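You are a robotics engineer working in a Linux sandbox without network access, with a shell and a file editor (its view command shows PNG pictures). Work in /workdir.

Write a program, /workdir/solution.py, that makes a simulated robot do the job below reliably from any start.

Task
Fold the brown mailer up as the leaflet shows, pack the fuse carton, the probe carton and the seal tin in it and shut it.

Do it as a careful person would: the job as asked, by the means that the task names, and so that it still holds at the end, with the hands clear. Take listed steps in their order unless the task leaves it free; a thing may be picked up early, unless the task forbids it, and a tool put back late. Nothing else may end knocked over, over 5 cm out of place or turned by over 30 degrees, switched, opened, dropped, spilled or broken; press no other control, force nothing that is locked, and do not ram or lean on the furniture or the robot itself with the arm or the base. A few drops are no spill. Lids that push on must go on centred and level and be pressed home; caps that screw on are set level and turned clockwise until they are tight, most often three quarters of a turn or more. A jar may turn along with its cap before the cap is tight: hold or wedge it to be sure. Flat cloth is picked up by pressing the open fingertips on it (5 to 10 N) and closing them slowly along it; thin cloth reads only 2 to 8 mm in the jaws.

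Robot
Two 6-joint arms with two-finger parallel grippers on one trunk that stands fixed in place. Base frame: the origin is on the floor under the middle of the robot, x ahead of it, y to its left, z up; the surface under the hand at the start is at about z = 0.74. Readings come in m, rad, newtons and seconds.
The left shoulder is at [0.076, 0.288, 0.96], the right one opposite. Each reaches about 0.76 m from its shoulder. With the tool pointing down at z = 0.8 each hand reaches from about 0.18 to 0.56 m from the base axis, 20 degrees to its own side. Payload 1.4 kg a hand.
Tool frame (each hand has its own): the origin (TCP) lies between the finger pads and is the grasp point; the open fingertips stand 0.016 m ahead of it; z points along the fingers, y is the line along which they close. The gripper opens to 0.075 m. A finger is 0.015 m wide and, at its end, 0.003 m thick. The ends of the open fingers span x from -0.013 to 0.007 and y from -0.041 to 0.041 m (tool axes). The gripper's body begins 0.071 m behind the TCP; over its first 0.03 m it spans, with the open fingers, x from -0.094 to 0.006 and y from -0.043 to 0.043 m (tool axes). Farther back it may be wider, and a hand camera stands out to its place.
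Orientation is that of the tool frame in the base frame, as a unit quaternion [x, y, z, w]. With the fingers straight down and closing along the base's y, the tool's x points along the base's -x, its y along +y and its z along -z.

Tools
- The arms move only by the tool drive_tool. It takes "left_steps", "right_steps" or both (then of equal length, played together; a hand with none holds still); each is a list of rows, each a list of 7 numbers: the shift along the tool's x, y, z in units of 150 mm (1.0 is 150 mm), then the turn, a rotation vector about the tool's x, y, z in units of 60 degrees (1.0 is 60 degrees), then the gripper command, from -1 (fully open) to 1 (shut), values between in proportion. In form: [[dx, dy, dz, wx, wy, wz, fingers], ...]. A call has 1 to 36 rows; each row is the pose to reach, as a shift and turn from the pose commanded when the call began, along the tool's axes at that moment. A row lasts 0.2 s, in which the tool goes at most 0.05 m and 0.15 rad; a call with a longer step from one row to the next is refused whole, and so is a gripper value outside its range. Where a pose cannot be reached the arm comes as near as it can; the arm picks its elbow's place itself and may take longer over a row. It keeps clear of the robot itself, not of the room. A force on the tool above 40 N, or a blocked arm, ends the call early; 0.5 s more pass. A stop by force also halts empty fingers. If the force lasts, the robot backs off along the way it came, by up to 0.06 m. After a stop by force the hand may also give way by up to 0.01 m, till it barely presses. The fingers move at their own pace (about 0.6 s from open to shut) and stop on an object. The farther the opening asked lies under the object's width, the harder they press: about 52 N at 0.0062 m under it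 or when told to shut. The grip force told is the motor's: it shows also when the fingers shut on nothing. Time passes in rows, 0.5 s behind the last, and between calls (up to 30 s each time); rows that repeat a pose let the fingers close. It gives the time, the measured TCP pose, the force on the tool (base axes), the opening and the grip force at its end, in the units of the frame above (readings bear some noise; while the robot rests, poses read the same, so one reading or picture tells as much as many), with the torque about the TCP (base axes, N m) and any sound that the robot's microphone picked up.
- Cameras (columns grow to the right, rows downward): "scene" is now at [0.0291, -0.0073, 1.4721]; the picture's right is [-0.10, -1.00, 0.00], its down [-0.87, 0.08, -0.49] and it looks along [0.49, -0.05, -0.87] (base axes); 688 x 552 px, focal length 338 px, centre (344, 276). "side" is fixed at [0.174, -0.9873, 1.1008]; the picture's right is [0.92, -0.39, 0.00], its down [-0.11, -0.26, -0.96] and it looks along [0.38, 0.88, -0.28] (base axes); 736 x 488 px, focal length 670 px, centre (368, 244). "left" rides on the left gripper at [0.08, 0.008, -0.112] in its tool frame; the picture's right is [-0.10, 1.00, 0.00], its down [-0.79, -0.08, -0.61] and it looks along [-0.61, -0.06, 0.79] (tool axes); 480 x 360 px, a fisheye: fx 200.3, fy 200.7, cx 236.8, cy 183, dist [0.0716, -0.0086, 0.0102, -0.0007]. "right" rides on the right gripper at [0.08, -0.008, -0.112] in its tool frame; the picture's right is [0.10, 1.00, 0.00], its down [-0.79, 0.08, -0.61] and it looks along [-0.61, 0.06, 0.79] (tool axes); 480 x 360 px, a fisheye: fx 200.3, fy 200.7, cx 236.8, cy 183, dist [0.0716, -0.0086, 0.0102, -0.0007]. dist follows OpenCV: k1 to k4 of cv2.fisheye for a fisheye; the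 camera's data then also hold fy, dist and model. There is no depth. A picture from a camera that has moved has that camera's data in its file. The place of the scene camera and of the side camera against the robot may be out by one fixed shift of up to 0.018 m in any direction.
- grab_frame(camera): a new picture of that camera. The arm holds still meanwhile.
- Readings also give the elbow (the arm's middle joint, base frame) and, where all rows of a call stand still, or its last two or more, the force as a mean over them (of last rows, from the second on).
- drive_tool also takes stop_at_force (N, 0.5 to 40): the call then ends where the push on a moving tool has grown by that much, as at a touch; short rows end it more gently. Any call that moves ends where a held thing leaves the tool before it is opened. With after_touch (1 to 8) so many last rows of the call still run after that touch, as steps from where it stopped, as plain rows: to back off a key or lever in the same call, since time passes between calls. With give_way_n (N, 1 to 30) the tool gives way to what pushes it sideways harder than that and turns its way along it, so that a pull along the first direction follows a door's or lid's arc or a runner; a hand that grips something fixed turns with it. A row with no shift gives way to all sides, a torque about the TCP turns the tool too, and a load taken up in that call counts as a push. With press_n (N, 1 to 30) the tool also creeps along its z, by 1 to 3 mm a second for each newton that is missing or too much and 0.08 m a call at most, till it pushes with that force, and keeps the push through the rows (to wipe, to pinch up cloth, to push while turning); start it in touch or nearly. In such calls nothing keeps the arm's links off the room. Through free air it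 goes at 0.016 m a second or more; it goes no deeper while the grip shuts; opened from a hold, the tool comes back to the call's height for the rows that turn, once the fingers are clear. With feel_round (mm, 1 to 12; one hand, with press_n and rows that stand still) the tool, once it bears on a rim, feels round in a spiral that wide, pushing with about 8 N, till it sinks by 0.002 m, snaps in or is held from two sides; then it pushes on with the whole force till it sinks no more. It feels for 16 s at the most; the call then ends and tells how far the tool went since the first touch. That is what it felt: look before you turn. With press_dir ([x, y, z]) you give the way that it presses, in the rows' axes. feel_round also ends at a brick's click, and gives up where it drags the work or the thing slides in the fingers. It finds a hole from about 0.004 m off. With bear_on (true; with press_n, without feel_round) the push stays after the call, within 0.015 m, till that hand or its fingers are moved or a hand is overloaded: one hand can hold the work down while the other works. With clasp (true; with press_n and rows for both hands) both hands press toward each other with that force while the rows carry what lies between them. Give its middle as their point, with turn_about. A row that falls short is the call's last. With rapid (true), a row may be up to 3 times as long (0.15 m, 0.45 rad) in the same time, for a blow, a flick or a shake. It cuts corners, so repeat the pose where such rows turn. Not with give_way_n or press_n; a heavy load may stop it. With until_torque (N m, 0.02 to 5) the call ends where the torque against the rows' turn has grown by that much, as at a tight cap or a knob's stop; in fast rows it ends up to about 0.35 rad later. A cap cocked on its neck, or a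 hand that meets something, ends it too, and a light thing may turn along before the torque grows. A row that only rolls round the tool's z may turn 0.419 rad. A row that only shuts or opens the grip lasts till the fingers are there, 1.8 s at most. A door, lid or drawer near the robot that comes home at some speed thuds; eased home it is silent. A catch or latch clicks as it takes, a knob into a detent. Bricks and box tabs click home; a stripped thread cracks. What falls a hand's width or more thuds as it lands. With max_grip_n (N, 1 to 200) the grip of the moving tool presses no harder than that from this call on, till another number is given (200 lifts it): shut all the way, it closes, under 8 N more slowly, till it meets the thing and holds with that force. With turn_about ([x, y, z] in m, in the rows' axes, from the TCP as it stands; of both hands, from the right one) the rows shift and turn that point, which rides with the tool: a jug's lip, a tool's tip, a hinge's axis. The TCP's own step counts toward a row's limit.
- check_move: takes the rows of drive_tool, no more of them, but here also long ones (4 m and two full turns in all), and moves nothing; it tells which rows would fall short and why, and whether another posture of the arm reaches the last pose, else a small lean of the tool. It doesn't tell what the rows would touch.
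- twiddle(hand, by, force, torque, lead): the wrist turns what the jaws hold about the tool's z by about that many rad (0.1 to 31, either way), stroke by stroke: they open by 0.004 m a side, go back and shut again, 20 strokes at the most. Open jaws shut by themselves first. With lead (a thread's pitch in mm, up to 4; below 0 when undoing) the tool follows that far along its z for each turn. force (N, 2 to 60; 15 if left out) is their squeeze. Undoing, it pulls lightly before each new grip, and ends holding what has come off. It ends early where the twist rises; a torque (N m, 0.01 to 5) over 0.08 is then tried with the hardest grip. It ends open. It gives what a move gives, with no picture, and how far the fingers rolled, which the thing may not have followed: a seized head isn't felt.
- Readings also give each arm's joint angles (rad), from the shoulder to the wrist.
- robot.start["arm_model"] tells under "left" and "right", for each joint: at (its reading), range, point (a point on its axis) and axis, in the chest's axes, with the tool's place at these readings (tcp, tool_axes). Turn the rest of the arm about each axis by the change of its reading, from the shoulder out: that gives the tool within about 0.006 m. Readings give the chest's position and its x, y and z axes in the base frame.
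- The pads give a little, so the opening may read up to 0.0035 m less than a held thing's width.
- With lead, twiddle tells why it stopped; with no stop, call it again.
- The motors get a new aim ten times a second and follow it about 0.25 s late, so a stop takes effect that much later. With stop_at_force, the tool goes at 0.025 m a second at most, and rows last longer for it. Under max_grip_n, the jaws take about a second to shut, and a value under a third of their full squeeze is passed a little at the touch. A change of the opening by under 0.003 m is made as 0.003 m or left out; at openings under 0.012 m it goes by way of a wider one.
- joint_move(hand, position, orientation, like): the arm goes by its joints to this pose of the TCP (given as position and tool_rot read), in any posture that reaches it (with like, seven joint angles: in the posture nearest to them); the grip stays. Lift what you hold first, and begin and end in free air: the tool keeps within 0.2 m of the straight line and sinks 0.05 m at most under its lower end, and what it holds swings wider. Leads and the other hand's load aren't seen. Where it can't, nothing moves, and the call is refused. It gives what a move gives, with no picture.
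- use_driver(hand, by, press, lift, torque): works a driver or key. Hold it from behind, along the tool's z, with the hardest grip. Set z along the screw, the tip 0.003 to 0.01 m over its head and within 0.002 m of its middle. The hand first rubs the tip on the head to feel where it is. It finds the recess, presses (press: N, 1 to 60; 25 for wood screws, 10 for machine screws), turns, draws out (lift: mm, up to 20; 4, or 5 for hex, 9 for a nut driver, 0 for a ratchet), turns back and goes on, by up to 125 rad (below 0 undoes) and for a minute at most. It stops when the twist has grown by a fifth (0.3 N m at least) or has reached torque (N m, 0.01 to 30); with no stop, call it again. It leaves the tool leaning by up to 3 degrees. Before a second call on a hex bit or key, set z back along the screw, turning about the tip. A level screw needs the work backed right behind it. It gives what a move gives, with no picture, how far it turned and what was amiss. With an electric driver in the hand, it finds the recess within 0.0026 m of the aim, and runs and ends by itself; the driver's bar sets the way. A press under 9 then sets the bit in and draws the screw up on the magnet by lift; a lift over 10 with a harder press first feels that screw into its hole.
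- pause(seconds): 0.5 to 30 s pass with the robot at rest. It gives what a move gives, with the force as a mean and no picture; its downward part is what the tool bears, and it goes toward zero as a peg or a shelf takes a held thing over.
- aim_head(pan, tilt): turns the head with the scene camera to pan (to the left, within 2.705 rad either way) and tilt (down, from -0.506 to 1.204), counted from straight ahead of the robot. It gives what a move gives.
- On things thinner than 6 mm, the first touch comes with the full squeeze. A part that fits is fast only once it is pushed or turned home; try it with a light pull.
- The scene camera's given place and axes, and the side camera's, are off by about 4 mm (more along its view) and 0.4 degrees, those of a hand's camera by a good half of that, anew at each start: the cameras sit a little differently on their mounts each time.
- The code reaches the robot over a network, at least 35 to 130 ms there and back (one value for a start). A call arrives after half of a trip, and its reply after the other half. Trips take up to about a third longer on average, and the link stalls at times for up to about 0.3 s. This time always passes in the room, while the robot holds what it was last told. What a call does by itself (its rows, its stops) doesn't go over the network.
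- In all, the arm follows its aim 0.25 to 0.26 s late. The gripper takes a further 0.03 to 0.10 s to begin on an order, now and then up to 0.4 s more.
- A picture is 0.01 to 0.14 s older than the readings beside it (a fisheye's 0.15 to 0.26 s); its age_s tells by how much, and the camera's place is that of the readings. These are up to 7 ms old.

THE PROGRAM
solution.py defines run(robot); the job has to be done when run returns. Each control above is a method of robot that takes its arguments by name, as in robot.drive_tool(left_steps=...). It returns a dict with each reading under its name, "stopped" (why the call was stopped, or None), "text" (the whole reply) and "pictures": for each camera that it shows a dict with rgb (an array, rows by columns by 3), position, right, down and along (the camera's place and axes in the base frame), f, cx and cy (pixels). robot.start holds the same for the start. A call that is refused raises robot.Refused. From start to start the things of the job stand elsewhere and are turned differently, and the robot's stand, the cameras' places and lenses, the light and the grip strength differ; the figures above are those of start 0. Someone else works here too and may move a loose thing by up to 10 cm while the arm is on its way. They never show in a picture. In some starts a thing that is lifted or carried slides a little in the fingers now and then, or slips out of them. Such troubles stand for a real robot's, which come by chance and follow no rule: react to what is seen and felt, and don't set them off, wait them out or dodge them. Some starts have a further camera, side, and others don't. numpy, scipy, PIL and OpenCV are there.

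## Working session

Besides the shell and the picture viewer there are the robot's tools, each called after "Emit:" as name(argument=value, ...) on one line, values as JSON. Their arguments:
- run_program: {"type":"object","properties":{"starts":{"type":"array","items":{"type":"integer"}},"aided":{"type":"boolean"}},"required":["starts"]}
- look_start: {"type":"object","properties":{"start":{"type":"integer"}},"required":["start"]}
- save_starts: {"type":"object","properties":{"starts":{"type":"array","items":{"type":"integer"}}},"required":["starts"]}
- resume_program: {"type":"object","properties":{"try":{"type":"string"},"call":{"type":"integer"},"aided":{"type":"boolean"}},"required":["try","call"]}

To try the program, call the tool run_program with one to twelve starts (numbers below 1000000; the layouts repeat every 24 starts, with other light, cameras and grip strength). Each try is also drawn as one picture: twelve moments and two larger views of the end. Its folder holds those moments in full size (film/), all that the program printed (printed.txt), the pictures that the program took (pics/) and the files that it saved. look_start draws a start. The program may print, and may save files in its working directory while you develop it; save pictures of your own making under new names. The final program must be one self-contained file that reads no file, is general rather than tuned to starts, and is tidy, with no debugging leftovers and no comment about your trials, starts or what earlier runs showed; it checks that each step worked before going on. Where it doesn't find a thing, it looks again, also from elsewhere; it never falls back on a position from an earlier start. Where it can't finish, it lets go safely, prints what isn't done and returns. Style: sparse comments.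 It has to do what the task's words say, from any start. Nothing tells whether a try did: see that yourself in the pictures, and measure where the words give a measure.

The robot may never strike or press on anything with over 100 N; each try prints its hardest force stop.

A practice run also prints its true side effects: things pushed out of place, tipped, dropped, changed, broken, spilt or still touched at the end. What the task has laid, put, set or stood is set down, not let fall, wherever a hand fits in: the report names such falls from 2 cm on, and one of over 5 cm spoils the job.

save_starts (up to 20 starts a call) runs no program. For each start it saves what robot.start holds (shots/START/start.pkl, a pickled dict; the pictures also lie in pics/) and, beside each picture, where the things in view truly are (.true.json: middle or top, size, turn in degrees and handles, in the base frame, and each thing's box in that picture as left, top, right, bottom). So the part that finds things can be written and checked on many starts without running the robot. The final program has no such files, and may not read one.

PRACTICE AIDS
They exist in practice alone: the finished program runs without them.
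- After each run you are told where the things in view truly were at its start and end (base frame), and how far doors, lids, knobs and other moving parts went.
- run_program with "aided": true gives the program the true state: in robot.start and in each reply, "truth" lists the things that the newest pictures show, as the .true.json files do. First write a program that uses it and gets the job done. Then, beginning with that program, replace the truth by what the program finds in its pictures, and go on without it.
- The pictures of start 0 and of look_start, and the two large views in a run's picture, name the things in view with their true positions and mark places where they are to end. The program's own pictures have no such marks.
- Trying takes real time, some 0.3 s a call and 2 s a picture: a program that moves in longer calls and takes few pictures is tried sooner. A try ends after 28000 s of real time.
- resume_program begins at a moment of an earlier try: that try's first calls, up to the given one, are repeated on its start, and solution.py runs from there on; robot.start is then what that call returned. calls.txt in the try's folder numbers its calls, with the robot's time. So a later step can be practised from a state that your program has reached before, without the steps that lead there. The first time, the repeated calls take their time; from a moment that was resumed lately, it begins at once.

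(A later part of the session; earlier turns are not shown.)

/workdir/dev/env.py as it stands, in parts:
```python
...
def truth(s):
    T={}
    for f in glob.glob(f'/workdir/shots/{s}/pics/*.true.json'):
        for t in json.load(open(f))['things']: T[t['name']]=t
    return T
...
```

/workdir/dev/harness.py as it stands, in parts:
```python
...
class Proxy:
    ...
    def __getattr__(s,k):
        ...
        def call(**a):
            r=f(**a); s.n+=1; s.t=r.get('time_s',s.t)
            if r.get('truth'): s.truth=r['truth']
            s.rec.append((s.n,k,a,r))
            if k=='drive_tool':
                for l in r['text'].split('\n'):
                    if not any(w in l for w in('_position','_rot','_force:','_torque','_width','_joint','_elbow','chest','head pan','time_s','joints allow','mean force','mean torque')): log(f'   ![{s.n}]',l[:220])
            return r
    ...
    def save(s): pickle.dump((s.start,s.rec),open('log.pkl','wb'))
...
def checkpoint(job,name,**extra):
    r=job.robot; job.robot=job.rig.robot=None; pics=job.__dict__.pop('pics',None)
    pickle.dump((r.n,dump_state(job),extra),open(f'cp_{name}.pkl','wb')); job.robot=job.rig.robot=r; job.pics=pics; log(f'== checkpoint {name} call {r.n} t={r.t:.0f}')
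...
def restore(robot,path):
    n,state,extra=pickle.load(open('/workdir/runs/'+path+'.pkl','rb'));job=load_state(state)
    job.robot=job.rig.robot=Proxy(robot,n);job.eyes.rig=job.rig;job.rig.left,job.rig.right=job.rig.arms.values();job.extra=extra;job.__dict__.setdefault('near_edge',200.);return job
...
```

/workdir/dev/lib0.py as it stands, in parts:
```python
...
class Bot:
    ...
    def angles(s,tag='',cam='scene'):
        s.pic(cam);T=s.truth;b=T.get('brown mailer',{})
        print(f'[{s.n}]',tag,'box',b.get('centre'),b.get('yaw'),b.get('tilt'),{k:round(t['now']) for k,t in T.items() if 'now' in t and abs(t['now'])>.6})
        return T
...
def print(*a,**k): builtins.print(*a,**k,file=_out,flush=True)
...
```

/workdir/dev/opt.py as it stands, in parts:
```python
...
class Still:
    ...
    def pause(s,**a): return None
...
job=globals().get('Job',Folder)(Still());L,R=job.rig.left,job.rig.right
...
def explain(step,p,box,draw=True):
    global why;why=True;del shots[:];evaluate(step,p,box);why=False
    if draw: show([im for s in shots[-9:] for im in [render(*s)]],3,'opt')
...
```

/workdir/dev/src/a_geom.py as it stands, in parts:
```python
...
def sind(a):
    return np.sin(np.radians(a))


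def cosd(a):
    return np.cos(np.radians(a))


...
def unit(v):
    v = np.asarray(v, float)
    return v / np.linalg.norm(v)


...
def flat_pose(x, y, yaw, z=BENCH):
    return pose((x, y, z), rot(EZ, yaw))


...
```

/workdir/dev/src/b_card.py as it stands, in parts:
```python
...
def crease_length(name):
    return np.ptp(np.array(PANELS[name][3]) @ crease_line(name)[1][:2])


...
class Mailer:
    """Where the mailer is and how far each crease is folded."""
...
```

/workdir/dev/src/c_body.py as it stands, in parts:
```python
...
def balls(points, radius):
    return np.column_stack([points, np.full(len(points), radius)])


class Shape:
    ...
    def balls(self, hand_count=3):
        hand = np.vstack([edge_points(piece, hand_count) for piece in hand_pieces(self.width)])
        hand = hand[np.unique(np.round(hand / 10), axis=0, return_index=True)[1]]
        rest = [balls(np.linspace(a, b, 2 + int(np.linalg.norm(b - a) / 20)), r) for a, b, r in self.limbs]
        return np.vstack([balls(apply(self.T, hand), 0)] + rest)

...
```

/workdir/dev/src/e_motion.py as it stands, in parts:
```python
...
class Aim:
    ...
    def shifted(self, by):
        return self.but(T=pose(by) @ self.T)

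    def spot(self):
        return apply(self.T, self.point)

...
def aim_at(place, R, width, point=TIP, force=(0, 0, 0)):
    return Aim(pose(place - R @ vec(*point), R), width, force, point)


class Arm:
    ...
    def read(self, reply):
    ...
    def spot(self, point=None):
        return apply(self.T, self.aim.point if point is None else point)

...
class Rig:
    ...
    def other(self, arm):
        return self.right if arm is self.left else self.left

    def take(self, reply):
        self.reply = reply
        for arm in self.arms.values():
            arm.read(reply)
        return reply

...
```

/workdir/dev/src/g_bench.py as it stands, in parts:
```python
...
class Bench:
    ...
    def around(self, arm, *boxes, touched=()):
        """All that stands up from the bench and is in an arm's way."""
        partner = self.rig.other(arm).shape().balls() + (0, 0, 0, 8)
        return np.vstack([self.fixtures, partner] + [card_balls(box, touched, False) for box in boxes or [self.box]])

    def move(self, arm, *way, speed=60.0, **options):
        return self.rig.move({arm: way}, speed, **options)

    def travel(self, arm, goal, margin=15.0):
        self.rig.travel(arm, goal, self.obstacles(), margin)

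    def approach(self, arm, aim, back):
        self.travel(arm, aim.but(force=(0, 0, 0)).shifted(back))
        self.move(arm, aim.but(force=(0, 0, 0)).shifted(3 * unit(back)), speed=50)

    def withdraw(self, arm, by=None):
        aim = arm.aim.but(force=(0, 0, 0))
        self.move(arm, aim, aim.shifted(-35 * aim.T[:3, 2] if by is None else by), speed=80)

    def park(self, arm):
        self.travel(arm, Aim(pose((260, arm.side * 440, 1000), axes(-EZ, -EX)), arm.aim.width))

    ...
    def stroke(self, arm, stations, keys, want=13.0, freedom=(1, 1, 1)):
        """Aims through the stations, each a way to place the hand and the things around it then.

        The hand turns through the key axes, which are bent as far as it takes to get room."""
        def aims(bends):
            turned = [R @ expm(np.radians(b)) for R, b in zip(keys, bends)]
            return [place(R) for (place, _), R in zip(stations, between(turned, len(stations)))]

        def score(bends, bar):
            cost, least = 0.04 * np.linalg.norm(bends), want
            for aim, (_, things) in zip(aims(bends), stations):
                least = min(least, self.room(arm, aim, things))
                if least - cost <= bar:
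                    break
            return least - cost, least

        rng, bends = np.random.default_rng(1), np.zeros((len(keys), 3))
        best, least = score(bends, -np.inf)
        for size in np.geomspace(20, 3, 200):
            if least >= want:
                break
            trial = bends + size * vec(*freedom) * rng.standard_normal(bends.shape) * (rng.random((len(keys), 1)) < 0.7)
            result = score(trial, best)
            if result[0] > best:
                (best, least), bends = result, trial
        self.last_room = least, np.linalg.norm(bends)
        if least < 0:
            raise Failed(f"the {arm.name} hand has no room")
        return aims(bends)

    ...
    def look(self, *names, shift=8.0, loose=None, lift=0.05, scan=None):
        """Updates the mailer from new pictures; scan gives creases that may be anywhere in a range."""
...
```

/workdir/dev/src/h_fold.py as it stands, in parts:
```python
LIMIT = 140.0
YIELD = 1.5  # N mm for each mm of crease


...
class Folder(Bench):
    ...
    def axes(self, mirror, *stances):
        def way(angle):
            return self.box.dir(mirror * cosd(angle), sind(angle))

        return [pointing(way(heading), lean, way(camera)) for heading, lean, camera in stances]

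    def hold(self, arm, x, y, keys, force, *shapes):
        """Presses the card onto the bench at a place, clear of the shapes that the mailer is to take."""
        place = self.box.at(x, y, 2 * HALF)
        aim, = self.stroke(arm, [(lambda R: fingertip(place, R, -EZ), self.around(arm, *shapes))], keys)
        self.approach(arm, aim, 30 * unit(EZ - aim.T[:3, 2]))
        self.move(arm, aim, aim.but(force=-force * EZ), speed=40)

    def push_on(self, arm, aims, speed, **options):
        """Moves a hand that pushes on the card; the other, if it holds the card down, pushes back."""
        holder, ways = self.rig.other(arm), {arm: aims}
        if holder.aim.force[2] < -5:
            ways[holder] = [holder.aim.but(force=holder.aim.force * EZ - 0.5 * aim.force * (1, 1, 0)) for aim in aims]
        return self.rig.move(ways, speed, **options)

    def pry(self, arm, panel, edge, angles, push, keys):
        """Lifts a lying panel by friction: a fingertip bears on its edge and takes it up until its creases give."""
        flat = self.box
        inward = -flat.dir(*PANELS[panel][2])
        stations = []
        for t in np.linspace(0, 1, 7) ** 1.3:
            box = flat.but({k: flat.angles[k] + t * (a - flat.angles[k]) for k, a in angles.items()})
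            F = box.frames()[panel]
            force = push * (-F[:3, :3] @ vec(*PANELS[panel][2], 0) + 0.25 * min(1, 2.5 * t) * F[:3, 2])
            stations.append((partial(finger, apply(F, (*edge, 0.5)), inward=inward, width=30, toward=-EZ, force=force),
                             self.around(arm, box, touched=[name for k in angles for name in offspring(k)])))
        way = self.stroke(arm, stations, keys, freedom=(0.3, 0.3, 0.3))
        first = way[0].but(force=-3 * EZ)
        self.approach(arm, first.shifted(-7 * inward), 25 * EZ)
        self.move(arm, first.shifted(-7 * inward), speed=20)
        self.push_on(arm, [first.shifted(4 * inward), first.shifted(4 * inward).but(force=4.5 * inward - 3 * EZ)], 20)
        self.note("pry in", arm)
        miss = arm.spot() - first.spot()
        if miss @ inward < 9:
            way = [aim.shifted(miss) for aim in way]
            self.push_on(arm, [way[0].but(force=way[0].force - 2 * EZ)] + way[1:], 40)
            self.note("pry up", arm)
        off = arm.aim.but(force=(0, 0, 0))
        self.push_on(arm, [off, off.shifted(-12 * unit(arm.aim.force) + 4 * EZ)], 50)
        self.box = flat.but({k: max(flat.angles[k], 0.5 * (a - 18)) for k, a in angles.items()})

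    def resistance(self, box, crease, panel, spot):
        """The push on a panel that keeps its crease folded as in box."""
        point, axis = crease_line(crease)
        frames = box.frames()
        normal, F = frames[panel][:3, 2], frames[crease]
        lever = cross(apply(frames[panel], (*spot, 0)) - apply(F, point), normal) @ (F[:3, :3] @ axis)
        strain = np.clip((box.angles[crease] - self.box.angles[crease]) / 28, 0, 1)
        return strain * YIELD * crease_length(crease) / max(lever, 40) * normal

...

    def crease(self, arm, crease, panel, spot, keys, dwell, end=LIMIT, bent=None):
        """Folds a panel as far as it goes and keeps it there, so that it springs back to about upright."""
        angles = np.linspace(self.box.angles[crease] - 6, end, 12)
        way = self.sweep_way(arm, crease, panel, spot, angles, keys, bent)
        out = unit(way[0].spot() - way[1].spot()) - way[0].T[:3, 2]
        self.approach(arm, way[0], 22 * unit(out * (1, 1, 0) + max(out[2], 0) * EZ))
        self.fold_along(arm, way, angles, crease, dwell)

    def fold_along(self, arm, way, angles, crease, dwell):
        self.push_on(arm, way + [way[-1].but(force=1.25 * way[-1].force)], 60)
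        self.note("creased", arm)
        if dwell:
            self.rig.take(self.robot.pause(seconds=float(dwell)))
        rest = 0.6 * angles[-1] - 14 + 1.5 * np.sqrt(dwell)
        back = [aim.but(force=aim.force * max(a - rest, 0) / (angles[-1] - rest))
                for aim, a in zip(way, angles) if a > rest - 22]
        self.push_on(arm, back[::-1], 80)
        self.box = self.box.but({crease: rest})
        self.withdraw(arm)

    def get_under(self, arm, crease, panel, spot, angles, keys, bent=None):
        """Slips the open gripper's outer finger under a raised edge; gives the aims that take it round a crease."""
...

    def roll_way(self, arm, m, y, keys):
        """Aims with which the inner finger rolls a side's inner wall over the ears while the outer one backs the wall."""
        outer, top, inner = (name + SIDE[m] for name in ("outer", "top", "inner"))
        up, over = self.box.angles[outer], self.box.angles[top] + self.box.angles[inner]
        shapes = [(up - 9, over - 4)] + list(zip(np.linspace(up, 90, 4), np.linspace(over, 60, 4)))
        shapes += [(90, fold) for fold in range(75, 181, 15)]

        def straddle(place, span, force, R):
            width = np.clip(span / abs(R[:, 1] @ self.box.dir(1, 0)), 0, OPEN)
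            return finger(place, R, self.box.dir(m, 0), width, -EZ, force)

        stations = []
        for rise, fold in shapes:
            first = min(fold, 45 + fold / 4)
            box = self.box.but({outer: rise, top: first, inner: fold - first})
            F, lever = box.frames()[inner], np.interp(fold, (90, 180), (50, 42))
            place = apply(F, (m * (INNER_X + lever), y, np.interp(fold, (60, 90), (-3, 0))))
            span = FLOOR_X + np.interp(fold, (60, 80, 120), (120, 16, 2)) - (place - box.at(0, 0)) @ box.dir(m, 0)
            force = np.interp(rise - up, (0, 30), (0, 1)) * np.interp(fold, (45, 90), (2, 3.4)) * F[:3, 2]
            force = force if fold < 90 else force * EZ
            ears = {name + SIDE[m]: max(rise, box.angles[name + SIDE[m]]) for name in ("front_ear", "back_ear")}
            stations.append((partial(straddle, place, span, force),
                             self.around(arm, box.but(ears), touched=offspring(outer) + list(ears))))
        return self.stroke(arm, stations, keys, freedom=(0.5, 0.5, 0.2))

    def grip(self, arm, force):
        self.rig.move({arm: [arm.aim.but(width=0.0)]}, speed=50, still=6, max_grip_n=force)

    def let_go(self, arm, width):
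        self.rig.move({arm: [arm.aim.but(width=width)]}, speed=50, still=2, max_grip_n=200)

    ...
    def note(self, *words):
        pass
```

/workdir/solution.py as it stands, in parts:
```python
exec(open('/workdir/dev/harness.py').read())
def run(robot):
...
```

```bash
cd /workdir; python3 - <<'E'
s=open('dev/src/h_fold.py').read()
s=s.replace("self.around(arm, *shapes))], keys)","self.around(arm, *shapes))], keys, want=5)")
open('dev/src/h_fold.py','w').write(s)
s=open('dev/src/g_bench.py').read()
s=s.replace("if least < 0:","if least < -10:").replace("0.04 * np.linalg.norm(bends)","0.12 * np.linalg.norm(bends)")
open('dev/src/g_bench.py','w').write(s)
E
cd dev; DOG=200 timeout 220 python3 mock.py 23 | tail -1; grep stroke /tmp/mock/out.txt
```

```text
 cpu 15.035771608352661
   stroke right room 12 bend 9 [(100, 45, 0), (134, 50, -7), (164, 57, -14)]
   stroke right room 12 bend 3 [(170, 60, -56), (158, 57, -76), (169, 40, -90)]
   stroke right room 9 bend 17 [(167, 59, -87), (131, 38, -102), (108, 29, -113)]
   stroke left room 8 bend 9 [(13, 59, -93), (49, 38, -78), (72, 29, -67)]
   stroke right room 13 bend 23 [(156, 48, -89), (129, 31, -90), (137, 23, -90), (92, 27, -90)]
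```

Emit:
resume_program(try="023_start23", call=117, aided=true)

```text
start 23: the program ran to its end; ended at 519 s after 109 calls; force stops 1, the hardest at 40 N; side effects: spares box is still touched; picture: runs/025_start23/film.png
truly, at the start (base frame, m): brown mailer middle [0.431, 0.051, 0.741], turned 2.0 degrees; fuse carton middle [0.232, 0.382, 0.748], turned 14.0 degrees; brown mailer inside top [0.431, 0.055, 0.743], turned 2.0 degrees; probe carton middle [0.26, 0.316, 0.75], turned -177.0 degrees; seal tin middle [0.248, -0.416, 0.748], turned -86.0 degrees; brown mailer left front ear middle [0.311, -0.047, 0.741], turned to -0.0 degrees (shut 90.0, open 0.0); brown mailer left lid wing middle [0.313, 0.237, 0.741], turned to 0.0 degrees (shut 90.0, open 0.0); brown mailer left back ear middle [0.305, 0.141, 0.741], turned to 0.0 degrees (shut 90.0, open 0.0); brown mailer left wall top middle [0.261, 0.046, 0.741], turned to 0.0 degrees (shut 90.0, open 0.0); brown mailer left inner wall middle [0.224, 0.045, 0.741], turned to 0.0 degrees (shut 90.0, open 0.0); brown mailer left outer wall middle [0.298, 0.047, 0.741], turned to 0.0 degrees (shut 90.0, open 0.0); brown mailer lid middle [0.425, 0.24, 0.741], turned to -0.0 degrees (shut 90.0, open 0.0); brown mailer front wall middle [0.433, -0.045, 0.741], turned to 0.0 degrees (shut 90.0, open 0.0); brown mailer back wall middle [0.428, 0.146, 0.741], turned to -0.0 degrees (shut 90.0, open 0.0); brown mailer tuck flap middle [0.423, 0.33, 0.741], turned to -0.0 degrees (shut 90.0, open 0.0); brown mailer right lid wing middle [0.538, 0.244, 0.741], turned to 0.0 degrees (shut 90.0, open 0.0)
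truly, at the end (base frame, m): brown mailer middle [0.496, 0.004, 0.741], turned -79.0 degrees; fuse carton middle [0.232, 0.382, 0.748], turned 14.0 degrees; brown mailer inside top [0.5, 0.005, 0.743], turned -79.0 degrees; probe carton middle [0.26, 0.316, 0.75], turned -177.0 degrees; seal tin middle [0.248, -0.416, 0.748], turned -86.0 degrees; brown mailer front wall middle [0.417, -0.011, 0.77], turned to 56.5 degrees (shut 90.0, open 0.0); brown mailer back wall middle [0.573, 0.019, 0.771], turned to 60.8 degrees (shut 90.0, open 0.0); brown mailer left back ear middle [0.53, 0.111, 0.783], turned to 84.1 degrees (shut 90.0, open 0.0); brown mailer right back ear middle [0.567, -0.082, 0.783], turned to 83.2 degrees (shut 90.0, open 0.0); brown mailer right front ear middle [0.459, -0.105, 0.784], turned to 77.7 degrees (shut 90.0, open 0.0); brown mailer left front ear middle [0.419, 0.096, 0.783], turned to 70.0 degrees (shut 90.0, open 0.0); brown mailer right outer wall middle [0.518, -0.11, 0.77], turned to 57.3 degrees (shut 90.0, open 0.0); brown mailer left outer wall middle [0.471, 0.134, 0.742], turned to 0.0 degrees (shut 90.0, open 0.0); brown mailer right wall top middle [0.522, -0.13, 0.802], turned to 1.4 degrees (shut 90.0, open 0.0); brown mailer lid middle [0.617, 0.028, 0.853], turned to 0.4 degrees (shut 90.0, open 0.0); brown mailer right inner wall middle [0.522, -0.13, 0.838], turned to 33.7 degrees (shut 90.0, open 0.0)
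truly, parts that move: brown mailer left front ear turns from 90 (shut) to 0 (open) degrees: -0 at the start, -1 to 121.3 on the way, 70 at the end; brown mailer left lid wing turns from 90 (shut) to 0 (open) degrees: 0 at the start, 0 to 0 on the way, 0 at the end; brown mailer left back ear turns from 90 (shut) to 0 (open) degrees: 0 at the start, -1.1 to 144 on the way, 84.1 at the end; brown mailer left wall top turns from 90 (shut) to 0 (open) degrees: 0 at the start, 0 to 0 on the way, -0 at the end; brown mailer left inner wall turns from 90 (shut) to 0 (open) degrees: 0 at the start, 0 to 0 on the way, -0 at the end; brown mailer left outer wall turns from 90 (shut) to 0 (open) degrees: 0 at the start, 0 to 0 on the way, 0 at the end; brown mailer lid turns from 90 (shut) to 0 (open) degrees: -0 at the start, -0 to 1.2 on the way, 0.4 at the end; brown mailer front wall turns from 90 (shut) to 0 (open) degrees: 0 at the start, 0 to 113 on the way, 56.5 at the end
```

```bash
cd /workdir; cat runs/025_start23/out.txt | cut -c1-220
```

```text
   stroke right room 12 bend 27 [(100, 45, 0), (134, 50, -7), (164, 57, -14)]
[123] under r at [  56.8 -116.9    6.6] off [-2.2  0.3  2.4] push [ 0.1  0.6 -0.6] felt [-0.4  0.5 -1.4] w 37.0
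[123]     l at [28.3 33.5  5.7] off [7.3 6.5 2.7] push [ -2.   -1.1 -14.6] felt [  1.3   0.9 -15.3] w 0.0
[124] under box [443, -5, 741] -91.0 0 back=79 front=17 back_ear+=-1 lid=1 back_ear-=-1
   ![125] stops so far: 1
   ![125] stopped in row 20 (left hand): the arm was blocked (hand on something outside); the commanded pose is now the measured one
[126] creased r at [ 56.3 -24.8  39.9] off [0. 0. 0.] push [ 0.1  0.3 -0.2] felt [-0.   0.3 -0.1] w 37.0
[126]     l at [32.4 25.2  5. ] off [0. 0. 0.] push [ 0.  -0.4 -0.5] felt [ 0.2 -0.3 -0.5] w 0.0
[127] creased box [486, 2, 741] -82.0 0 front_ear+=-1 front=75 back=75 back_ear+=-1 front_ear-=-1 back_ear-=-1
   ![129] stops so far: 1
   ![130] stops so far: 1
[132] fit  m=0.78 n=324 [488.4   3.  740. ] -78.4 | true [491, 0, 741] -79.0 front=98~4(68)
== checkpoint front call 132 t=333
   ![133] stops so far: 1
   ![134] stops so far: 1
   ![135] stops so far: 1
   ![136] stops so far: 1
   stroke right room 11 bend 12 [(170, 60, -56), (158, 57, -76), (169, 40, -90)]
   ![137] stops so far: 1
   ![138] stops so far: 1
   ![139] stops so far: 1
[139] creased r at [ 59.1 -37.8  12.9] off [-2.4 -9.  -4.5] push [-1.2 -0.6  1.2] felt [-2.5  0.   0.7] w 0.0
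[139]     l at [-4.2 -1.2  4.5] off [-0.2 -1.2  1.5] push [  1.2   1.4 -14.5] felt [  3.2   2.8 -17.2] w 0.0
[140] creased box [492, 0, 741] -79.0 0 front_ear+=133 back=74 front=50 back_ear+=-1 back_ear-=-1 front_ear-=-1
   ![142] stops so far: 1
   ![143] stops so far: 1
[145] fit  m=0.73 n=292 [487.1   3.  740. ] -78.2 | true [492, 0, 741] -79.0 front_ear+=72~4(78) front=98~3(52) back=74~0(74)
   stroke right room 9 bend 47 [(167, 59, -87), (131, 38, -102), (108, 29, -113)]
   ![146] stops so far: 1
   ![147] stops so far: 1
   ![148] stops so far: 1
[148] creased r at [56.1 46.5 34.6] off [-5.4  8.4  5.2] push [-0.8  0.2  0.1] felt [-1.4  1.5  0.3] w 0.0
[148]     l at [-3.1 -0.6  4.5] off [ 0.7 -1.9  1.5] push [  1.1  -0.6 -14.4] felt [  3.6   1.1 -17. ] w 0.0
[149] creased box [492, 0, 741] -79.0 0 back_ear+=142 back=69 front=52 front_ear+=78 back_ear-=-1 front_ear-=-1
   ![151] stops so far: 1
   ![152] stops so far: 1
[154] fit  m=0.83 n=255 [486.2   3.  740. ] -78.1 | true [492, 0, 741] -79.0 back_ear+=83~1(83) front=97~4(52) back=68~0(69)
   ![155] stops so far: 1
   ![156] stops so far: 1
   ![157] stops so far: 1
   ![158] stops so far: 1
   ![159] stops so far: 1
   stroke left room 11 bend 4 [(10, 60, -124), (22, 57, -104), (11, 40, -90)]
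   ![160] stops so far: 1
   ![161] stops so far: 1
   ![162] stops so far: 1
[162] creased l at [-57.4 -31.7  19.4] off [ 4.1 -2.6  1.3] push [-0.  -1.9  1.3] felt [ 0.8 -1.  -1.2] w 0.0
[162]     r at [7.5 4.7 4.3] off [3.5 4.7 1.3] push [ -1.6   1.2 -14.8] felt [ -2.6   1.8 -16.8] w 0.0
[163] creased box [495, -3, 741] -79.0 0 front_ear-=121 back=69 front=45 back_ear+=83 front_ear+=78 back_ear-=-1
   ![165] stops so far: 1
   ![166] stops so far: 1
[168] fit  m=0.79 n=281 [489.5   0.3 740. ] -78.1 | true [495, -3, 741] -79.0 front_ear-=72~4(70) front=95~4(52) back=68~0(69)
   stroke left room 12 bend 12 [(13, 59, -93), (49, 38, -78), (72, 29, -67)]
   ![169] stops so far: 1
   ![170] stops so far: 1
   ![171] stops so far: 1
[171] creased l at [-59.4  47.8  33.9] off [2.1 6.7 2.3] push [1.4 0.6 0. ] felt [ 1.4  0.7 -1.1] w 0.0
[171]     r at [4.  1.6 4.6] off [3.4 4.3 1.6] push [ -1.6  -0.8 -15. ] felt [ -3.3   0.8 -16.4] w 0.0
[172] creased box [495, -3, 741] -79.0 0 back_ear-=144 back=68 front=52 front_ear-=70 back_ear+=83 front_ear+=78
   ![174] stops so far: 1
   ![175] stops so far: 1
[177] fit  m=0.73 n=364 [489.2  -0.2 740. ] -78.1 | true [495, -3, 741] -79.0 back_ear-=83~2(84) front=94~4(52) back=68~0(68)
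   ![178] stops so far: 1
   ![179] stops so far: 1
   ![180] stops so far: 1
[181] fit  m=0.77 n=209 [489.9   1.  740. ] -78.2 | true [495, -3, 741] -79.0 front=94~4(nan) back=68~0(nan)
== checkpoint ears call 181 t=447
   ![182] stops so far: 1
   ![183] stops so far: 1
   ![184] stops so far: 1
   ![185] stops so far: 1
   ![186] stops so far: 1
   ![187] stops so far: 1
   ![188] stops so far: 1
[188] pry in r at [236.9  -1.7   0.1] off [ 0.7 -1.7 -0.4] push [-4.7  0.2 -3.1] felt [-4.9 -0.2 -4.1] w 30.4
[188]     l at [-2.7 -1.5  4.6] off [ 1.3 -1.5  1.6] push [  2.2   0.2 -15.7] felt [  3.3   1.7 -18.6] w 0.0
[189] pry in box [495, -3, 741] -79.0 0 back=68 front=52 back_ear-=84 front_ear-=70 back_ear+=83 front_ear+=78
   ![190] stops so far: 1
[190] pry up r at [207.1  -1.   57.9] off [-4.2  0.7  0.9] push [-7.9  0.4 -8.2] felt [-7.  -0.5 -6.8] w 30.8
[190]     l at [-2.8 -1.4  4.5] off [ 1.2 -1.4  1.5] push [  4.2   0.2 -15.9] felt [  5.1   2.4 -18.7] w 0.0
[191] pry up box [495, -3, 741] -79.0 0 inner+=48 top+=10 back=68 front=52 back_ear-=84 front_ear+=78 back_ear+=83 front_ear-=70
   ![192] stops so far: 1
   ![193] stops so far: 1
[195] fit  m=0.83 n=317 [490.3   0.6 740. ] -78.2 | true [495, -3, 741] -79.0 top+=18~1(-1) outer+=0~1(0)
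== checkpoint pryside call 195 t=472
   stroke right room 13 bend 36 [(173, 54, -90), (164, 50, -93), (150, 38, -89)]
   ![196] stops so far: 1
   ![197] the right forearm leant on something, up to 12 N
   ![197] stops so far: 1
   ![198] stops so far: 1
[198] under r at [223.4   0.9   9.2] off [0.6 0.9 0.9] push [ 0.1 -0.3  0.5] felt [-1.4 -2.6 -0. ] w 36.0
[198]     l at [-4.3 -2.1  4. ] off [ 0.3 -1.8  1. ] push [ -0.1   0.1 -15.9] felt [  2.5   2.7 -20.2] w 0.0
[199] under box [495, -3, 741] -79.0 0 inner+=20 back=68 front=52 back_ear-=84 front_ear-=70 back_ear+=83 front_ear+=78
   ![200] stops so far: 1
[200] creased r at [ 62.9  -2.8 111.6] off [-0.9 -2.8 -1.5] push [-1.4 -0.1 -0.3] felt [-1.6  1.6 -0.9] w 36.0
[200]     l at [-3.8 -2.3  4.2] off [ 0.7 -2.   1.2] push [  0.8   0.2 -16. ] felt [  3.1   2.  -19.7] w 0.0
[201] creased box [495, -3, 741] -79.0 0 inner+=36 top+=8 back=68 front=52 back_ear-=84 outer+=90 front_ear+=91 front_ear-=70 back_ear+=90
   ![203] stops so far: 1
   ![204] stops so far: 1
[206] fit  m=0.85 n=305 [490.6   0.9 740. ] -78.1 | true [495, -3, 741] -79.0 outer+=47~0(48) top+=23~1(1)
== checkpoint lifted call 206 t=493
   stroke right room 13 bend 3 [(156, 48, -89), (129, 31, -90), (137, 23, -90), (92, 27, -90)]
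   ![207] stops so far: 1
   ![208] stops so far: 1
   ![209] stops so far: 1
[209] roll r at [ 60.6  -8.5 100.8] off [ 9.2 -3.5 -1. ] push [-3.5  1.4 -4.1] felt [-2.9 -1.  -1.9] w 74.8
[209]     l at [-3.  -2.2  4.5] off [ 1.2 -1.6  1.5] push [  0.4   0.1 -15.9] felt [  2.7   2.8 -21.5] w 0.0
[210] roll box [495, -3, 741] -79.0 0 top+=8 inner+=42 outer+=94 back=68 front_ear+=96 front=53 back_ear+=100 back_ear-=84 front_ear-=70
   ![211] stops so far: 1
[211] roll r at [43.  -7.4 82.8] off [ 0.9 -2.4  9.2] push [-1.3  1.8 -5.4] felt [-0.3  2.9 -5.9] w 74.8
[211]     l at [-3.8 -2.   4.2] off [ 0.4 -1.4  1.1] push [ -0.    0.2 -16.2] felt [  0.8   2.  -20.2] w 0.0
[212] roll box [495, -3, 741] -79.0 0 top+=11 inner+=57 outer+=100 front_ear+=108 back_ear+=121 back=66 front=55 back_ear-=84 front_ear-=70
   ![213] stops so far: 1
[213] roll r at [39.7 -6.6 77.5] off [-10.4  -1.6  28.6] push [-0.9  3.1 -9.6] felt [  0.3   3.7 -10.8] w 53.6
[213]     l at [-3.8 -2.   4.2] off [ 0.4 -1.4  1.1] push [ -0.    0.2 -16.2] felt [  1.5   0.2 -19.9] w 0.0
[214] roll box [495, -3, 741] -79.0 0 top+=12 inner+=61 outer+=103 front_ear+=112 back_ear+=127 back=64 front=56 back_ear-=84 front_ear-=70
   ![215] stops so far: 1
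[215] roll r at [52.2 -3.3 74.3] off [-15.9   1.7  41.9] push [ -1.5   6.3 -14.9] felt [ -1.4   4.2 -12.7] w 32.8
[215]     l at [-3.8 -1.9  4. ] off [ 0.4 -1.2  1. ] push [ -0.2  -0.  -16. ] felt [  1.8   1.7 -20.5] w 0.0
[216] roll box [495, -3, 741] -79.0 0 top+=12 inner+=65 outer+=104 front_ear+=115 back_ear+=131 back=62 front=57 back_ear-=84 front_ear-=70
   ![217] stops so far: 2, the hardest at 40 N
   ![217] stopped in row 3 (left hand): the force on the tool passed its limit at 40 N (the readings are from after the stop); the commanded pose is now the measured one
[218] roll r at [68.   3.1 80.3] off [0. 0. 0.] push [-1.4  2.5 -2.6] felt [-1.5  2.6 -2.4] w 10.4
[218]     l at [-2.4 -2.   4.2] off [0. 0. 0.] push [ 0.5  0.8 -1.2] felt [ 0.8  1.  -1.1] w 0.0
[219] roll box [496, 4, 741] -79.0 0 top+=5 inner+=45 outer+=101 front=56 front_ear+=110 back_ear+=116 back=61 back_ear-=84 front_ear-=70
   ![220] stops so far: 2, the hardest at 40 N
[220] squeezed r at [68.5  3.8 80.8] off [0.6 0.7 0.5] push [-0.2  0.3 -0.2] felt [-0.5  0.1 -2.1] w 0.0
[220]     l at [-2.6 -2.   4.3] off [-0.2 -0.1  0.1] push [ 0.5  0.8 -1.3] felt [ 0.6  0.6 -0.8] w 0.0
[221] squeezed box [496, 4, 741] -79.0 0 top+=6 inner+=47 outer+=98 front=56 back_ear+=106 front_ear+=104 back=61 back_ear-=84 front_ear-=70
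   ![222] stops so far: 2, the hardest at 40 N
[222] let go r at [76.5  2.7 79.1] off [ 8.5 -0.4 -1.2] push [-1.5  0.7 -0.7] felt [-1.3  0.4 -1.2] w 39.8
[222]     l at [-2.7 -2.   4.2] off [-0.3 -0.   0. ] push [ 0.5  0.8 -1.3] felt [ 1.1  0.9 -1.4] w 0.0
[223] let go box [496, 4, 741] -79.0 0 top+=8 inner+=49 outer+=100 front_ear+=109 front=56 back_ear+=112 back=61 back_ear-=84 front_ear-=70
   ![224] stops so far: 2, the hardest at 40 N
   ![225] stops so far: 2, the hardest at 40 N
[226] end box [496, 4, 741] -79.0 0 front=56 back=61 back_ear-=84 back_ear+=83 front_ear+=78 front_ear-=70 outer+=57 top+=1 inner+=34
== checkpoint side1 call 226 t=518
```

```bash
cd /workdir
cd dev; python3 - <<'E'
exec(open('env.py').read())
for s in range(24):
    T=truth(s)
    print(s,{k:([round(1000*v) for v in t['centre']] if 'centre' in t else t.get('top'),[round(1000*v) for v in t['size']],t.get('yaw'),t.get('tilt')) for k,t in T.items() if 'mailer' not in k and 'carton' not in k and 'tin' not in k})
E
```

```text
0 {}
1 {}
2 {}
3 {}
4 {}
5 {}
6 {}
7 {}
8 {}
9 {}
10 {}
11 {}
12 {}
13 {}
14 {}
15 {}
16 {}
17 {}
18 {}
19 {}
20 {}
21 {}
22 {}
23 {}
```

```bash
cd /workdir; python3 - <<'E'
from PIL import Image
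import numpy as np
W=Image.new('RGB',(4*430,3*330))
for i,s in enumerate((0,2,4,6,8,10,12,14,16,18,20,23)):
    import glob
    im=Image.open(glob.glob(f'shots/{s}/pics/*scene.png')[0]).convert('RGB').crop((90,40,660,478)).resize((430,330),Image.LANCZOS)
    W.paste(im,(i%4*430,i//4*330))
W.save('pics/m.png')
E
```

```text
(no output)
```

View /workdir/pics/m.png

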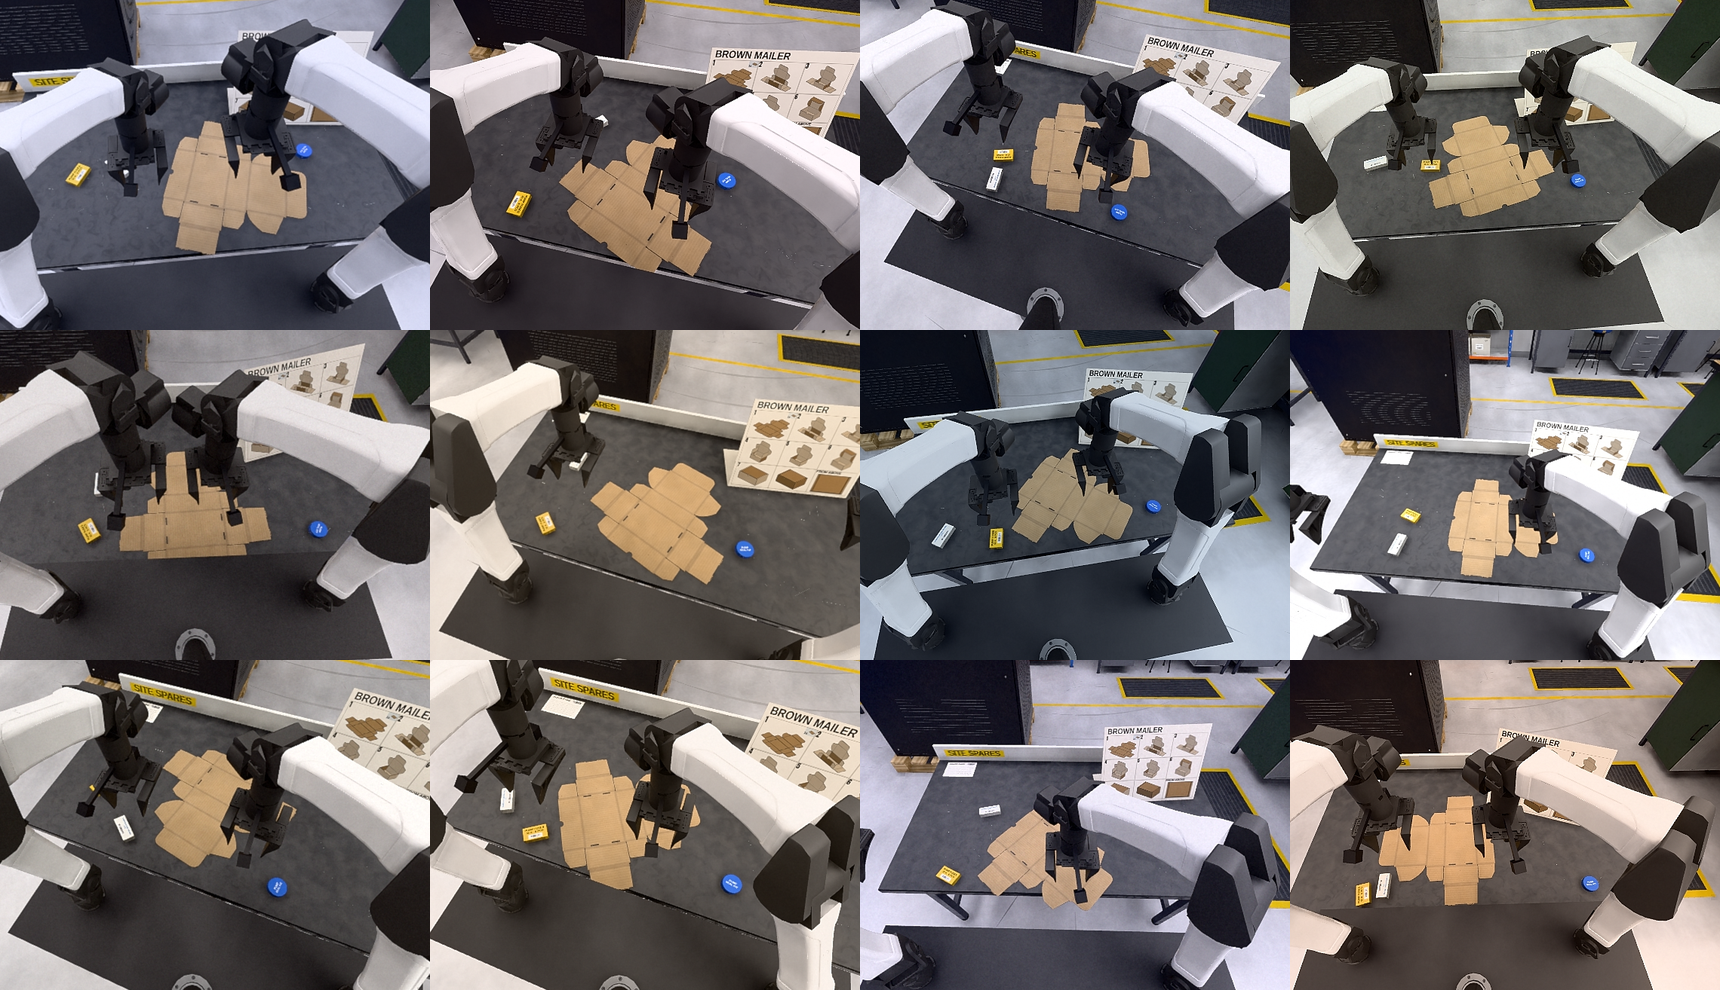

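```bash
cd /workdir; python3 - <<'E'
s=open('dev/src/h_fold.py').read()
a=s.index('    def push_on(');b=s.index('    def pry(')
s=s[:a]+'''    def brace(self, arm, push):
        """Lets the other hand, if it holds the card down, lean against a push that this one is to make."""
        holder = self.rig.other(arm)
        if holder.aim.force[2] < -5:
            self.move(holder, holder.aim.but(force=holder.aim.force * EZ - 0.4 * push * (1, 1, 0)))

'''+s[b:]
s=s.replace('''        self.push_on(arm, [first.shifted(4 * inward), first.shifted(4 * inward).but(force=4.5 * inward - 3 * EZ)], 20)
''','''        self.brace(arm, push * inward)
        self.move(arm, first.shifted(4 * inward), first.shifted(4 * inward).but(force=4.5 * inward - 3 * EZ), speed=20)
''').replace("self.push_on(arm, [way[0].but(force=way[0].force - 2 * EZ)] + way[1:], 40)","self.move(arm, way[0].but(force=way[0].force - 2 * EZ), *way[1:], speed=40)")
s=s.replace("        self.push_on(arm, [off, off.shifted(-12 * unit(arm.aim.force) + 4 * EZ)], 50)\n","        self.move(arm, off, off.shifted(-12 * unit(arm.aim.force) + 4 * EZ), speed=50)\n        self.brace(arm, np.zeros(3))\n")
s=s.replace("return strain * YIELD * crease_length(crease) / max(lever, 40) * normal","return strain * (0.45 + 0.011 * box.angles[crease]) * crease_length(crease) / max(lever, 40) * normal").replace("YIELD = 1.5  # N mm for each mm of crease\n","")
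s=s.replace("        self.push_on(arm, way + [way[-1].but(force=1.25 * way[-1].force)], 60)\n","""        if np.linalg.norm(way[-1].force) > 4:
            self.brace(arm, way[-4].force)
        self.move(arm, *way, way[-1].but(force=1.2 * way[-1].force), speed=60)
""")
s=s.replace("""        if dwell:
            self.rig.take(self.robot.pause(seconds=float(dwell)))
        rest = 0.6 * angles[-1] - 14 + 1.5 * np.sqrt(dwell)
""","""        for seconds in np.diff(np.r_[np.arange(0, dwell, 30), dwell]):
            self.rig.take(self.robot.pause(seconds=float(seconds)))
        rest = 0.6 * angles[-1] - 8 + 0.9 * np.sqrt(dwell)
""").replace("self.push_on(arm, back[::-1], 80)","self.move(arm, *back[::-1], speed=80)")
s=s.replace("""        shapes = [(up - 9, over - 4)] + list(zip(np.linspace(up, 90, 4), np.linspace(over, 60, 4)))
        shapes += [(90, fold) for fold in range(75, 181, 15)]
""","""        shapes = [(up - 9, over - 4)] + list(zip(np.linspace(up, 84, 4), np.linspace(over, 55, 4)))
        shapes += [(np.interp(fold, (105, 150), (84, 90)), fold) for fold in range(75, 181, 15)]
""").replace("first = min(fold, 45 + fold / 4)","first = np.interp(fold, (0, 105, 135, 180), (0, 30, 60, 90))")
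s=s.replace("np.interp(fold, (60, 80, 120), (120, 16, 2))","np.interp(fold, (60, 80, 150), (120, 18, 2))").replace("np.interp(fold, (45, 90), (2, 3.4))","np.interp(fold, (45, 120), (1.3, 3))")
s=s.replace('''    def roll_way(''','''    def right_walls(self, arm, m, keys):
        """Presses a side's two ears down with the fingers' long edges, which brings front and back wall upright."""
        def bar(z, force, R):
            return aim_at(self.box.at(m * (EAR_X - 18), 0, z), R, 58, (-11, 0, 16), -force * EZ)

        things = self.around(arm, touched=["front_ear" + SIDE[m], "back_ear" + SIDE[m], "front", "back"])
        above, down = self.stroke(arm, [(partial(bar, 90, 0), things), (partial(bar, 66, 7), things)], keys, 5, (0, 0, 0.3))
        self.travel(arm, above)
        self.move(arm, above.shifted(-14 * EZ), down, speed=30, still=10)
        self.note("righted", arm)
        self.move(arm, above.shifted(-12 * EZ), above, speed=40)
        self.box = self.box.but(dict(front=80, back=80))

    def roll_way(''')
open('dev/src/h_fold.py','w').write(s)
s=open('dev/harness.py').read()
s=s.replace("'mean force','mean torque'","'mean force','mean torque','stops so far'")
s+='''
def stand23(job):
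    u,v=vec(cosd(-109),sind(-109),0),vec(.946*sind(25),-.326*sind(25),cosd(25))
    job.fixtures=balls([vec(652,-291,873)+a*u+b*v for a in np.linspace(-205,205,15) for b in np.linspace(-140,140,10)],18)
'''
open('dev/harness.py','w').write(s)
E
cat > dev/t.py <<'E'
exec(open('/workdir/dev/opt.py').read())
ears={k+t:80 for k in('front_ear','back_ear') for t in '+-'}
box=Mailer(flat_pose(440,0,-90),dict(back=70,lid=1,tuck=18,front=70)|ears)
def press(key):
    job.hold(L,-15,0,job.axes(1,(2,40,181)),12)
    job.right_walls(R,1,job.axes(1,key))
for key in ((180,42,0),(170,43,-10)):
    explain(press,dict(key=key),box)
E
cd dev; python3 t.py
```

```text
   left [19] worst: joint 4 163 furn 32 partner 417 fixt 179
   right [27 14] worst: joint 4 146 furn 78 partner 48 fixt 103
   left [19] worst: joint 4 163 furn 32 partner 417 fixt 179
   right [24 13] worst: joint 4 154 furn 75 partner 44 fixt 125
```

```bash
cd /workdir; python3 - <<'E'
s=open('dev/src/h_fold.py').read()
a=s.index('    def right_walls(');b=s.index('    def roll_way(')
s=s[:a]+s[b:]
s=s.replace("def crease(self, arm, crease, panel, spot, keys, dwell, end=LIMIT, bent=None):","def crease(self, arm, crease, panel, spot, keys, dwell, end=LIMIT, bent=None, drag=0.0):")
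s=s.replace("""        out = unit(way[0].spot() - way[1].spot())""","""        way = [aim.but(force=aim.force - drag * np.linalg.norm(aim.force) * EZ) for aim in way]
        out = unit(way[0].spot() - way[1].spot())""")
open('dev/src/h_fold.py','w').write(s)
E
cat > solution.py <<'E'
exec(open('/workdir/dev/harness.py').read())
def run(robot):
    job=restore(robot,'023_start23/cp_turned'); rig=job.rig; L,R=rig.left,rig.right; stand23(job)
    job.hold(L,21,25,job.axes(1,(10,47,180)),14,job.box.but(dict(front=138)))
    angles=np.linspace(job.box.angles['front'],138,12)
    way=job.get_under(R,'front','front',(59,-116),angles,job.axes(1,(100,45,0),(134,50,-7),(164,57,-14)))
    job.fold_along(R,way,angles,'front',60)
    job.look('scene','right',scan=dict(front=(40,100)),loose=dict(back=4))
    checkpoint(job,'front'); assert job.box.angles['front']>60
    for arm,m,tag in ((R,1,'+'),(L,-1,'-')):
        other=rig.other(arm)
        if m<0: job.withdraw(arm); job.park(arm)
        else: job.withdraw(other)
        job.hold(other,-m*15,0,job.axes(m,(2,40,181)),12)
        for name,y,keys in (('front',-84,((170,60,-56),(158,57,-76),(169,40,-90))),('back',84,((167,59,-87),(131,38,-102),(108,29,-113)))):
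            ear=name+'_ear'+tag
            job.crease(arm,ear,ear,(m*140,y),job.axes(m,*keys),5,bent={name:job.box.angles[name]+2},drag=0.7)
            job.look('scene',arm.name,scan={ear:(40,100)},loose=dict(front=3,back=3))
    job.withdraw(R); job.park(L); job.park(R); job.look(loose=dict(front=4,back=4)); checkpoint(job,'ears')
    m,arm,tag=1,R,'+'
    job.hold(L,-20,0,job.axes(1,(2,40,181)),15,job.box,job.box.but({'outer+':100,'inner+':80}))
    job.pry(R,'inner+',(EDGE_X,0),{'inner+':50},9,job.axes(1,(104,21,-90),(79,20,-90)))
    job.withdraw(R,job.box.dir(40,0,10)); job.look('scene','right',scan={'inner+':(0,40)},loose={'outer+':3}); checkpoint(job,'pryside')
    angles=np.linspace(job.box.angles['outer+'],90,10)
    way=job.get_under(R,'outer+','inner+',(222,0),angles,job.axes(1,(173,54,-90),(164,50,-93),(150,38,-89)),{'inner+':35,'top+':7})
    job.fold_along(R,way,angles,'outer+',3)
    job.look('scene','right',scan={'outer+':(10,70),'inner+':(0,60)}); checkpoint(job,'lifted')
    way=job.roll_way(R,1,-5,job.axes(1,(156,48,-89),(129,31,-90),(137,23,-90),(92,27,-90)))
    job.approach(R,way[0],job.box.dir(25,0,10))
    for a,b in((0,5),(5,7),(7,9),(9,11),(11,13)):
        job.move(R,*way[a:b],speed=40); job.note('roll',R)
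        assert np.linalg.norm(R.spot()-R.aim.spot())<25
    job.grip(R,40); job.note('squeezed',R); job.let_go(R,40); job.note('let go',R)
    job.box=job.box.but({'outer+':90,'top+':90,'inner+':90})
    job.withdraw(R,job.box.dir(0,-15,70)); job.park(R); job.note('end'); checkpoint(job,'side1')
E
cd dev; DOG=200 timeout 220 python3 mock.py 23 | tail -1; grep stroke /tmp/mock/out.txt
```

```text
 cpu 13.238457202911377
   stroke right room 12 bend 10 [(100, 45, 0), (134, 50, -7), (164, 57, -14)]
   stroke right room 7 bend 23 [(167, 59, -87), (131, 38, -102), (108, 29, -113)]
   stroke right room 5 bend 1 [(178, 40, -1)]
   stroke left room 5 bend 3 [(13, 59, -93), (49, 38, -78), (72, 29, -67)]
   stroke left room 5 bend 3 [(2, 40, -179)]
   stroke right room 13 bend 15 [(156, 48, -89), (129, 31, -90), (137, 23, -90), (92, 27, -90)]
```

Emit:
resume_program(try="023_start23", call=117, aided=true)

```text
start 23: the program crashed; ended at 534 s after 104 calls; force stops 0; side effects: spares box is still touched; spares box right side is still touched; spares box right inner is still touched; picture: runs/026_start23/film.png
truly, at the start (base frame, m): brown mailer middle [0.431, 0.051, 0.741], turned 2.0 degrees; fuse carton middle [0.232, 0.382, 0.748], turned 14.0 degrees; brown mailer inside top [0.431, 0.055, 0.743], turned 2.0 degrees; probe carton middle [0.26, 0.316, 0.75], turned -177.0 degrees; seal tin middle [0.248, -0.416, 0.748], turned -86.0 degrees; brown mailer left front ear middle [0.311, -0.047, 0.741], turned to -0.0 degrees (shut 90.0, open 0.0); brown mailer left lid wing middle [0.313, 0.237, 0.741], turned to 0.0 degrees (shut 90.0, open 0.0); brown mailer left back ear middle [0.305, 0.141, 0.741], turned to 0.0 degrees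 (shut 90.0, open 0.0); brown mailer left wall top middle [0.261, 0.046, 0.741], turned to 0.0 degrees (shut 90.0, open 0.0); brown mailer left inner wall middle [0.224, 0.045, 0.741], turned to 0.0 degrees (shut 90.0, open 0.0); brown mailer left outer wall middle [0.298, 0.047, 0.741], turned to 0.0 degrees (shut 90.0, open 0.0); brown mailer lid middle [0.425, 0.24, 0.741], turned to -0.0 degrees (shut 90.0, open 0.0); brown mailer front wall middle [0.433, -0.045, 0.741], turned to 0.0 degrees (shut 90.0, open 0.0); brown mailer back wall middle [0.428, 0.146, 0.741], turned to -0.0 degrees (shut 90.0, open 0.0); brown mailer tuck flap middle [0.423, 0.33, 0.741], turned to -0.0 degrees (shut 90.0, open 0.0); brown mailer right lid wing middle [0.538, 0.244, 0.741], turned to 0.0 degrees (shut 90.0, open 0.0)
truly, at the end (base frame, m): brown mailer middle [0.446, -0.004, 0.741], turned -91.0 degrees; fuse carton middle [0.232, 0.382, 0.748], turned 14.0 degrees; brown mailer inside top [0.45, -0.004, 0.743], turned -91.0 degrees; probe carton middle [0.26, 0.316, 0.75], turned -177.0 degrees; seal tin middle [0.248, -0.416, 0.748], turned -86.0 degrees; brown mailer right wall top middle [0.445, -0.1, 0.813], turned to 16.9 degrees (shut 90.0, open 0.0); brown mailer right inner wall middle [0.445, -0.072, 0.796], turned to 109.2 degrees (shut 90.0, open 0.0); brown mailer right outer wall middle [0.445, -0.101, 0.776], turned to 91.0 degrees (shut 90.0, open 0.0); brown mailer right front ear middle [0.398, -0.097, 0.782], turned to 92.1 degrees (shut 90.0, open 0.0); brown mailer right back ear middle [0.49, -0.098, 0.781], turned to 92.6 degrees (shut 90.0, open 0.0); brown mailer back wall middle [0.518, -0.005, 0.774], turned to 72.4 degrees (shut 90.0,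 open 0.0); brown mailer front wall middle [0.373, -0.002, 0.773], turned to 70.2 degrees (shut 90.0, open 0.0); brown mailer left front ear middle [0.401, 0.088, 0.782], turned to 98.0 degrees (shut 90.0, open 0.0); brown mailer left back ear middle [0.493, 0.094, 0.781], turned to 82.6 degrees (shut 90.0, open 0.0); brown mailer left outer wall middle [0.448, 0.129, 0.742], turned to 0.0 degrees (shut 90.0, open 0.0); brown mailer right lid wing middle [0.544, -0.118, 0.864], turned to 0.0 degrees (shut 90.0, open 0.0)
truly, parts that move: brown mailer left front ear turns from 90 (shut) to 0 (open) degrees: -0 at the start, -4.1 to 166.8 on the way, 98 at the end; brown mailer left lid wing turns from 90 (shut) to 0 (open) degrees: 0 at the start, 0 to 0 on the way, 0 at the end; brown mailer left back ear turns from 90 (shut) to 0 (open) degrees: 0 at the start, -1.1 to 141.5 on the way, 82.6 at the end; brown mailer left wall top turns from 90 (shut) to 0 (open) degrees: 0 at the start, 0 to 0 on the way, -0 at the end; brown mailer left inner wall turns from 90 (shut) to 0 (open) degrees: 0 at the start, 0 to 0 on the way, -0 at the end; brown mailer left outer wall turns from 90 (shut) to 0 (open) degrees: 0 at the start, 0 to 0 on the way, 0 at the end; brown mailer lid turns from 90 (shut) to 0 (open) degrees: -0 at the start, -0 to 1.2 on the way, 0.9 at the end; brown mailer front wall turns from 90 (shut) to 0 (open) degrees: 0 at the start, 0 to 136.5 on the way, 70.2 at the end
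Traceback (most recent call last):
  File "solution.py", line 32, in run
    assert np.linalg.norm(R.spot()-R.aim.spot())<25
           ^^^^^^^^^^^^^^^^^^^^^^^^^^^^^^^^^^^^^^^^
AssertionError
```

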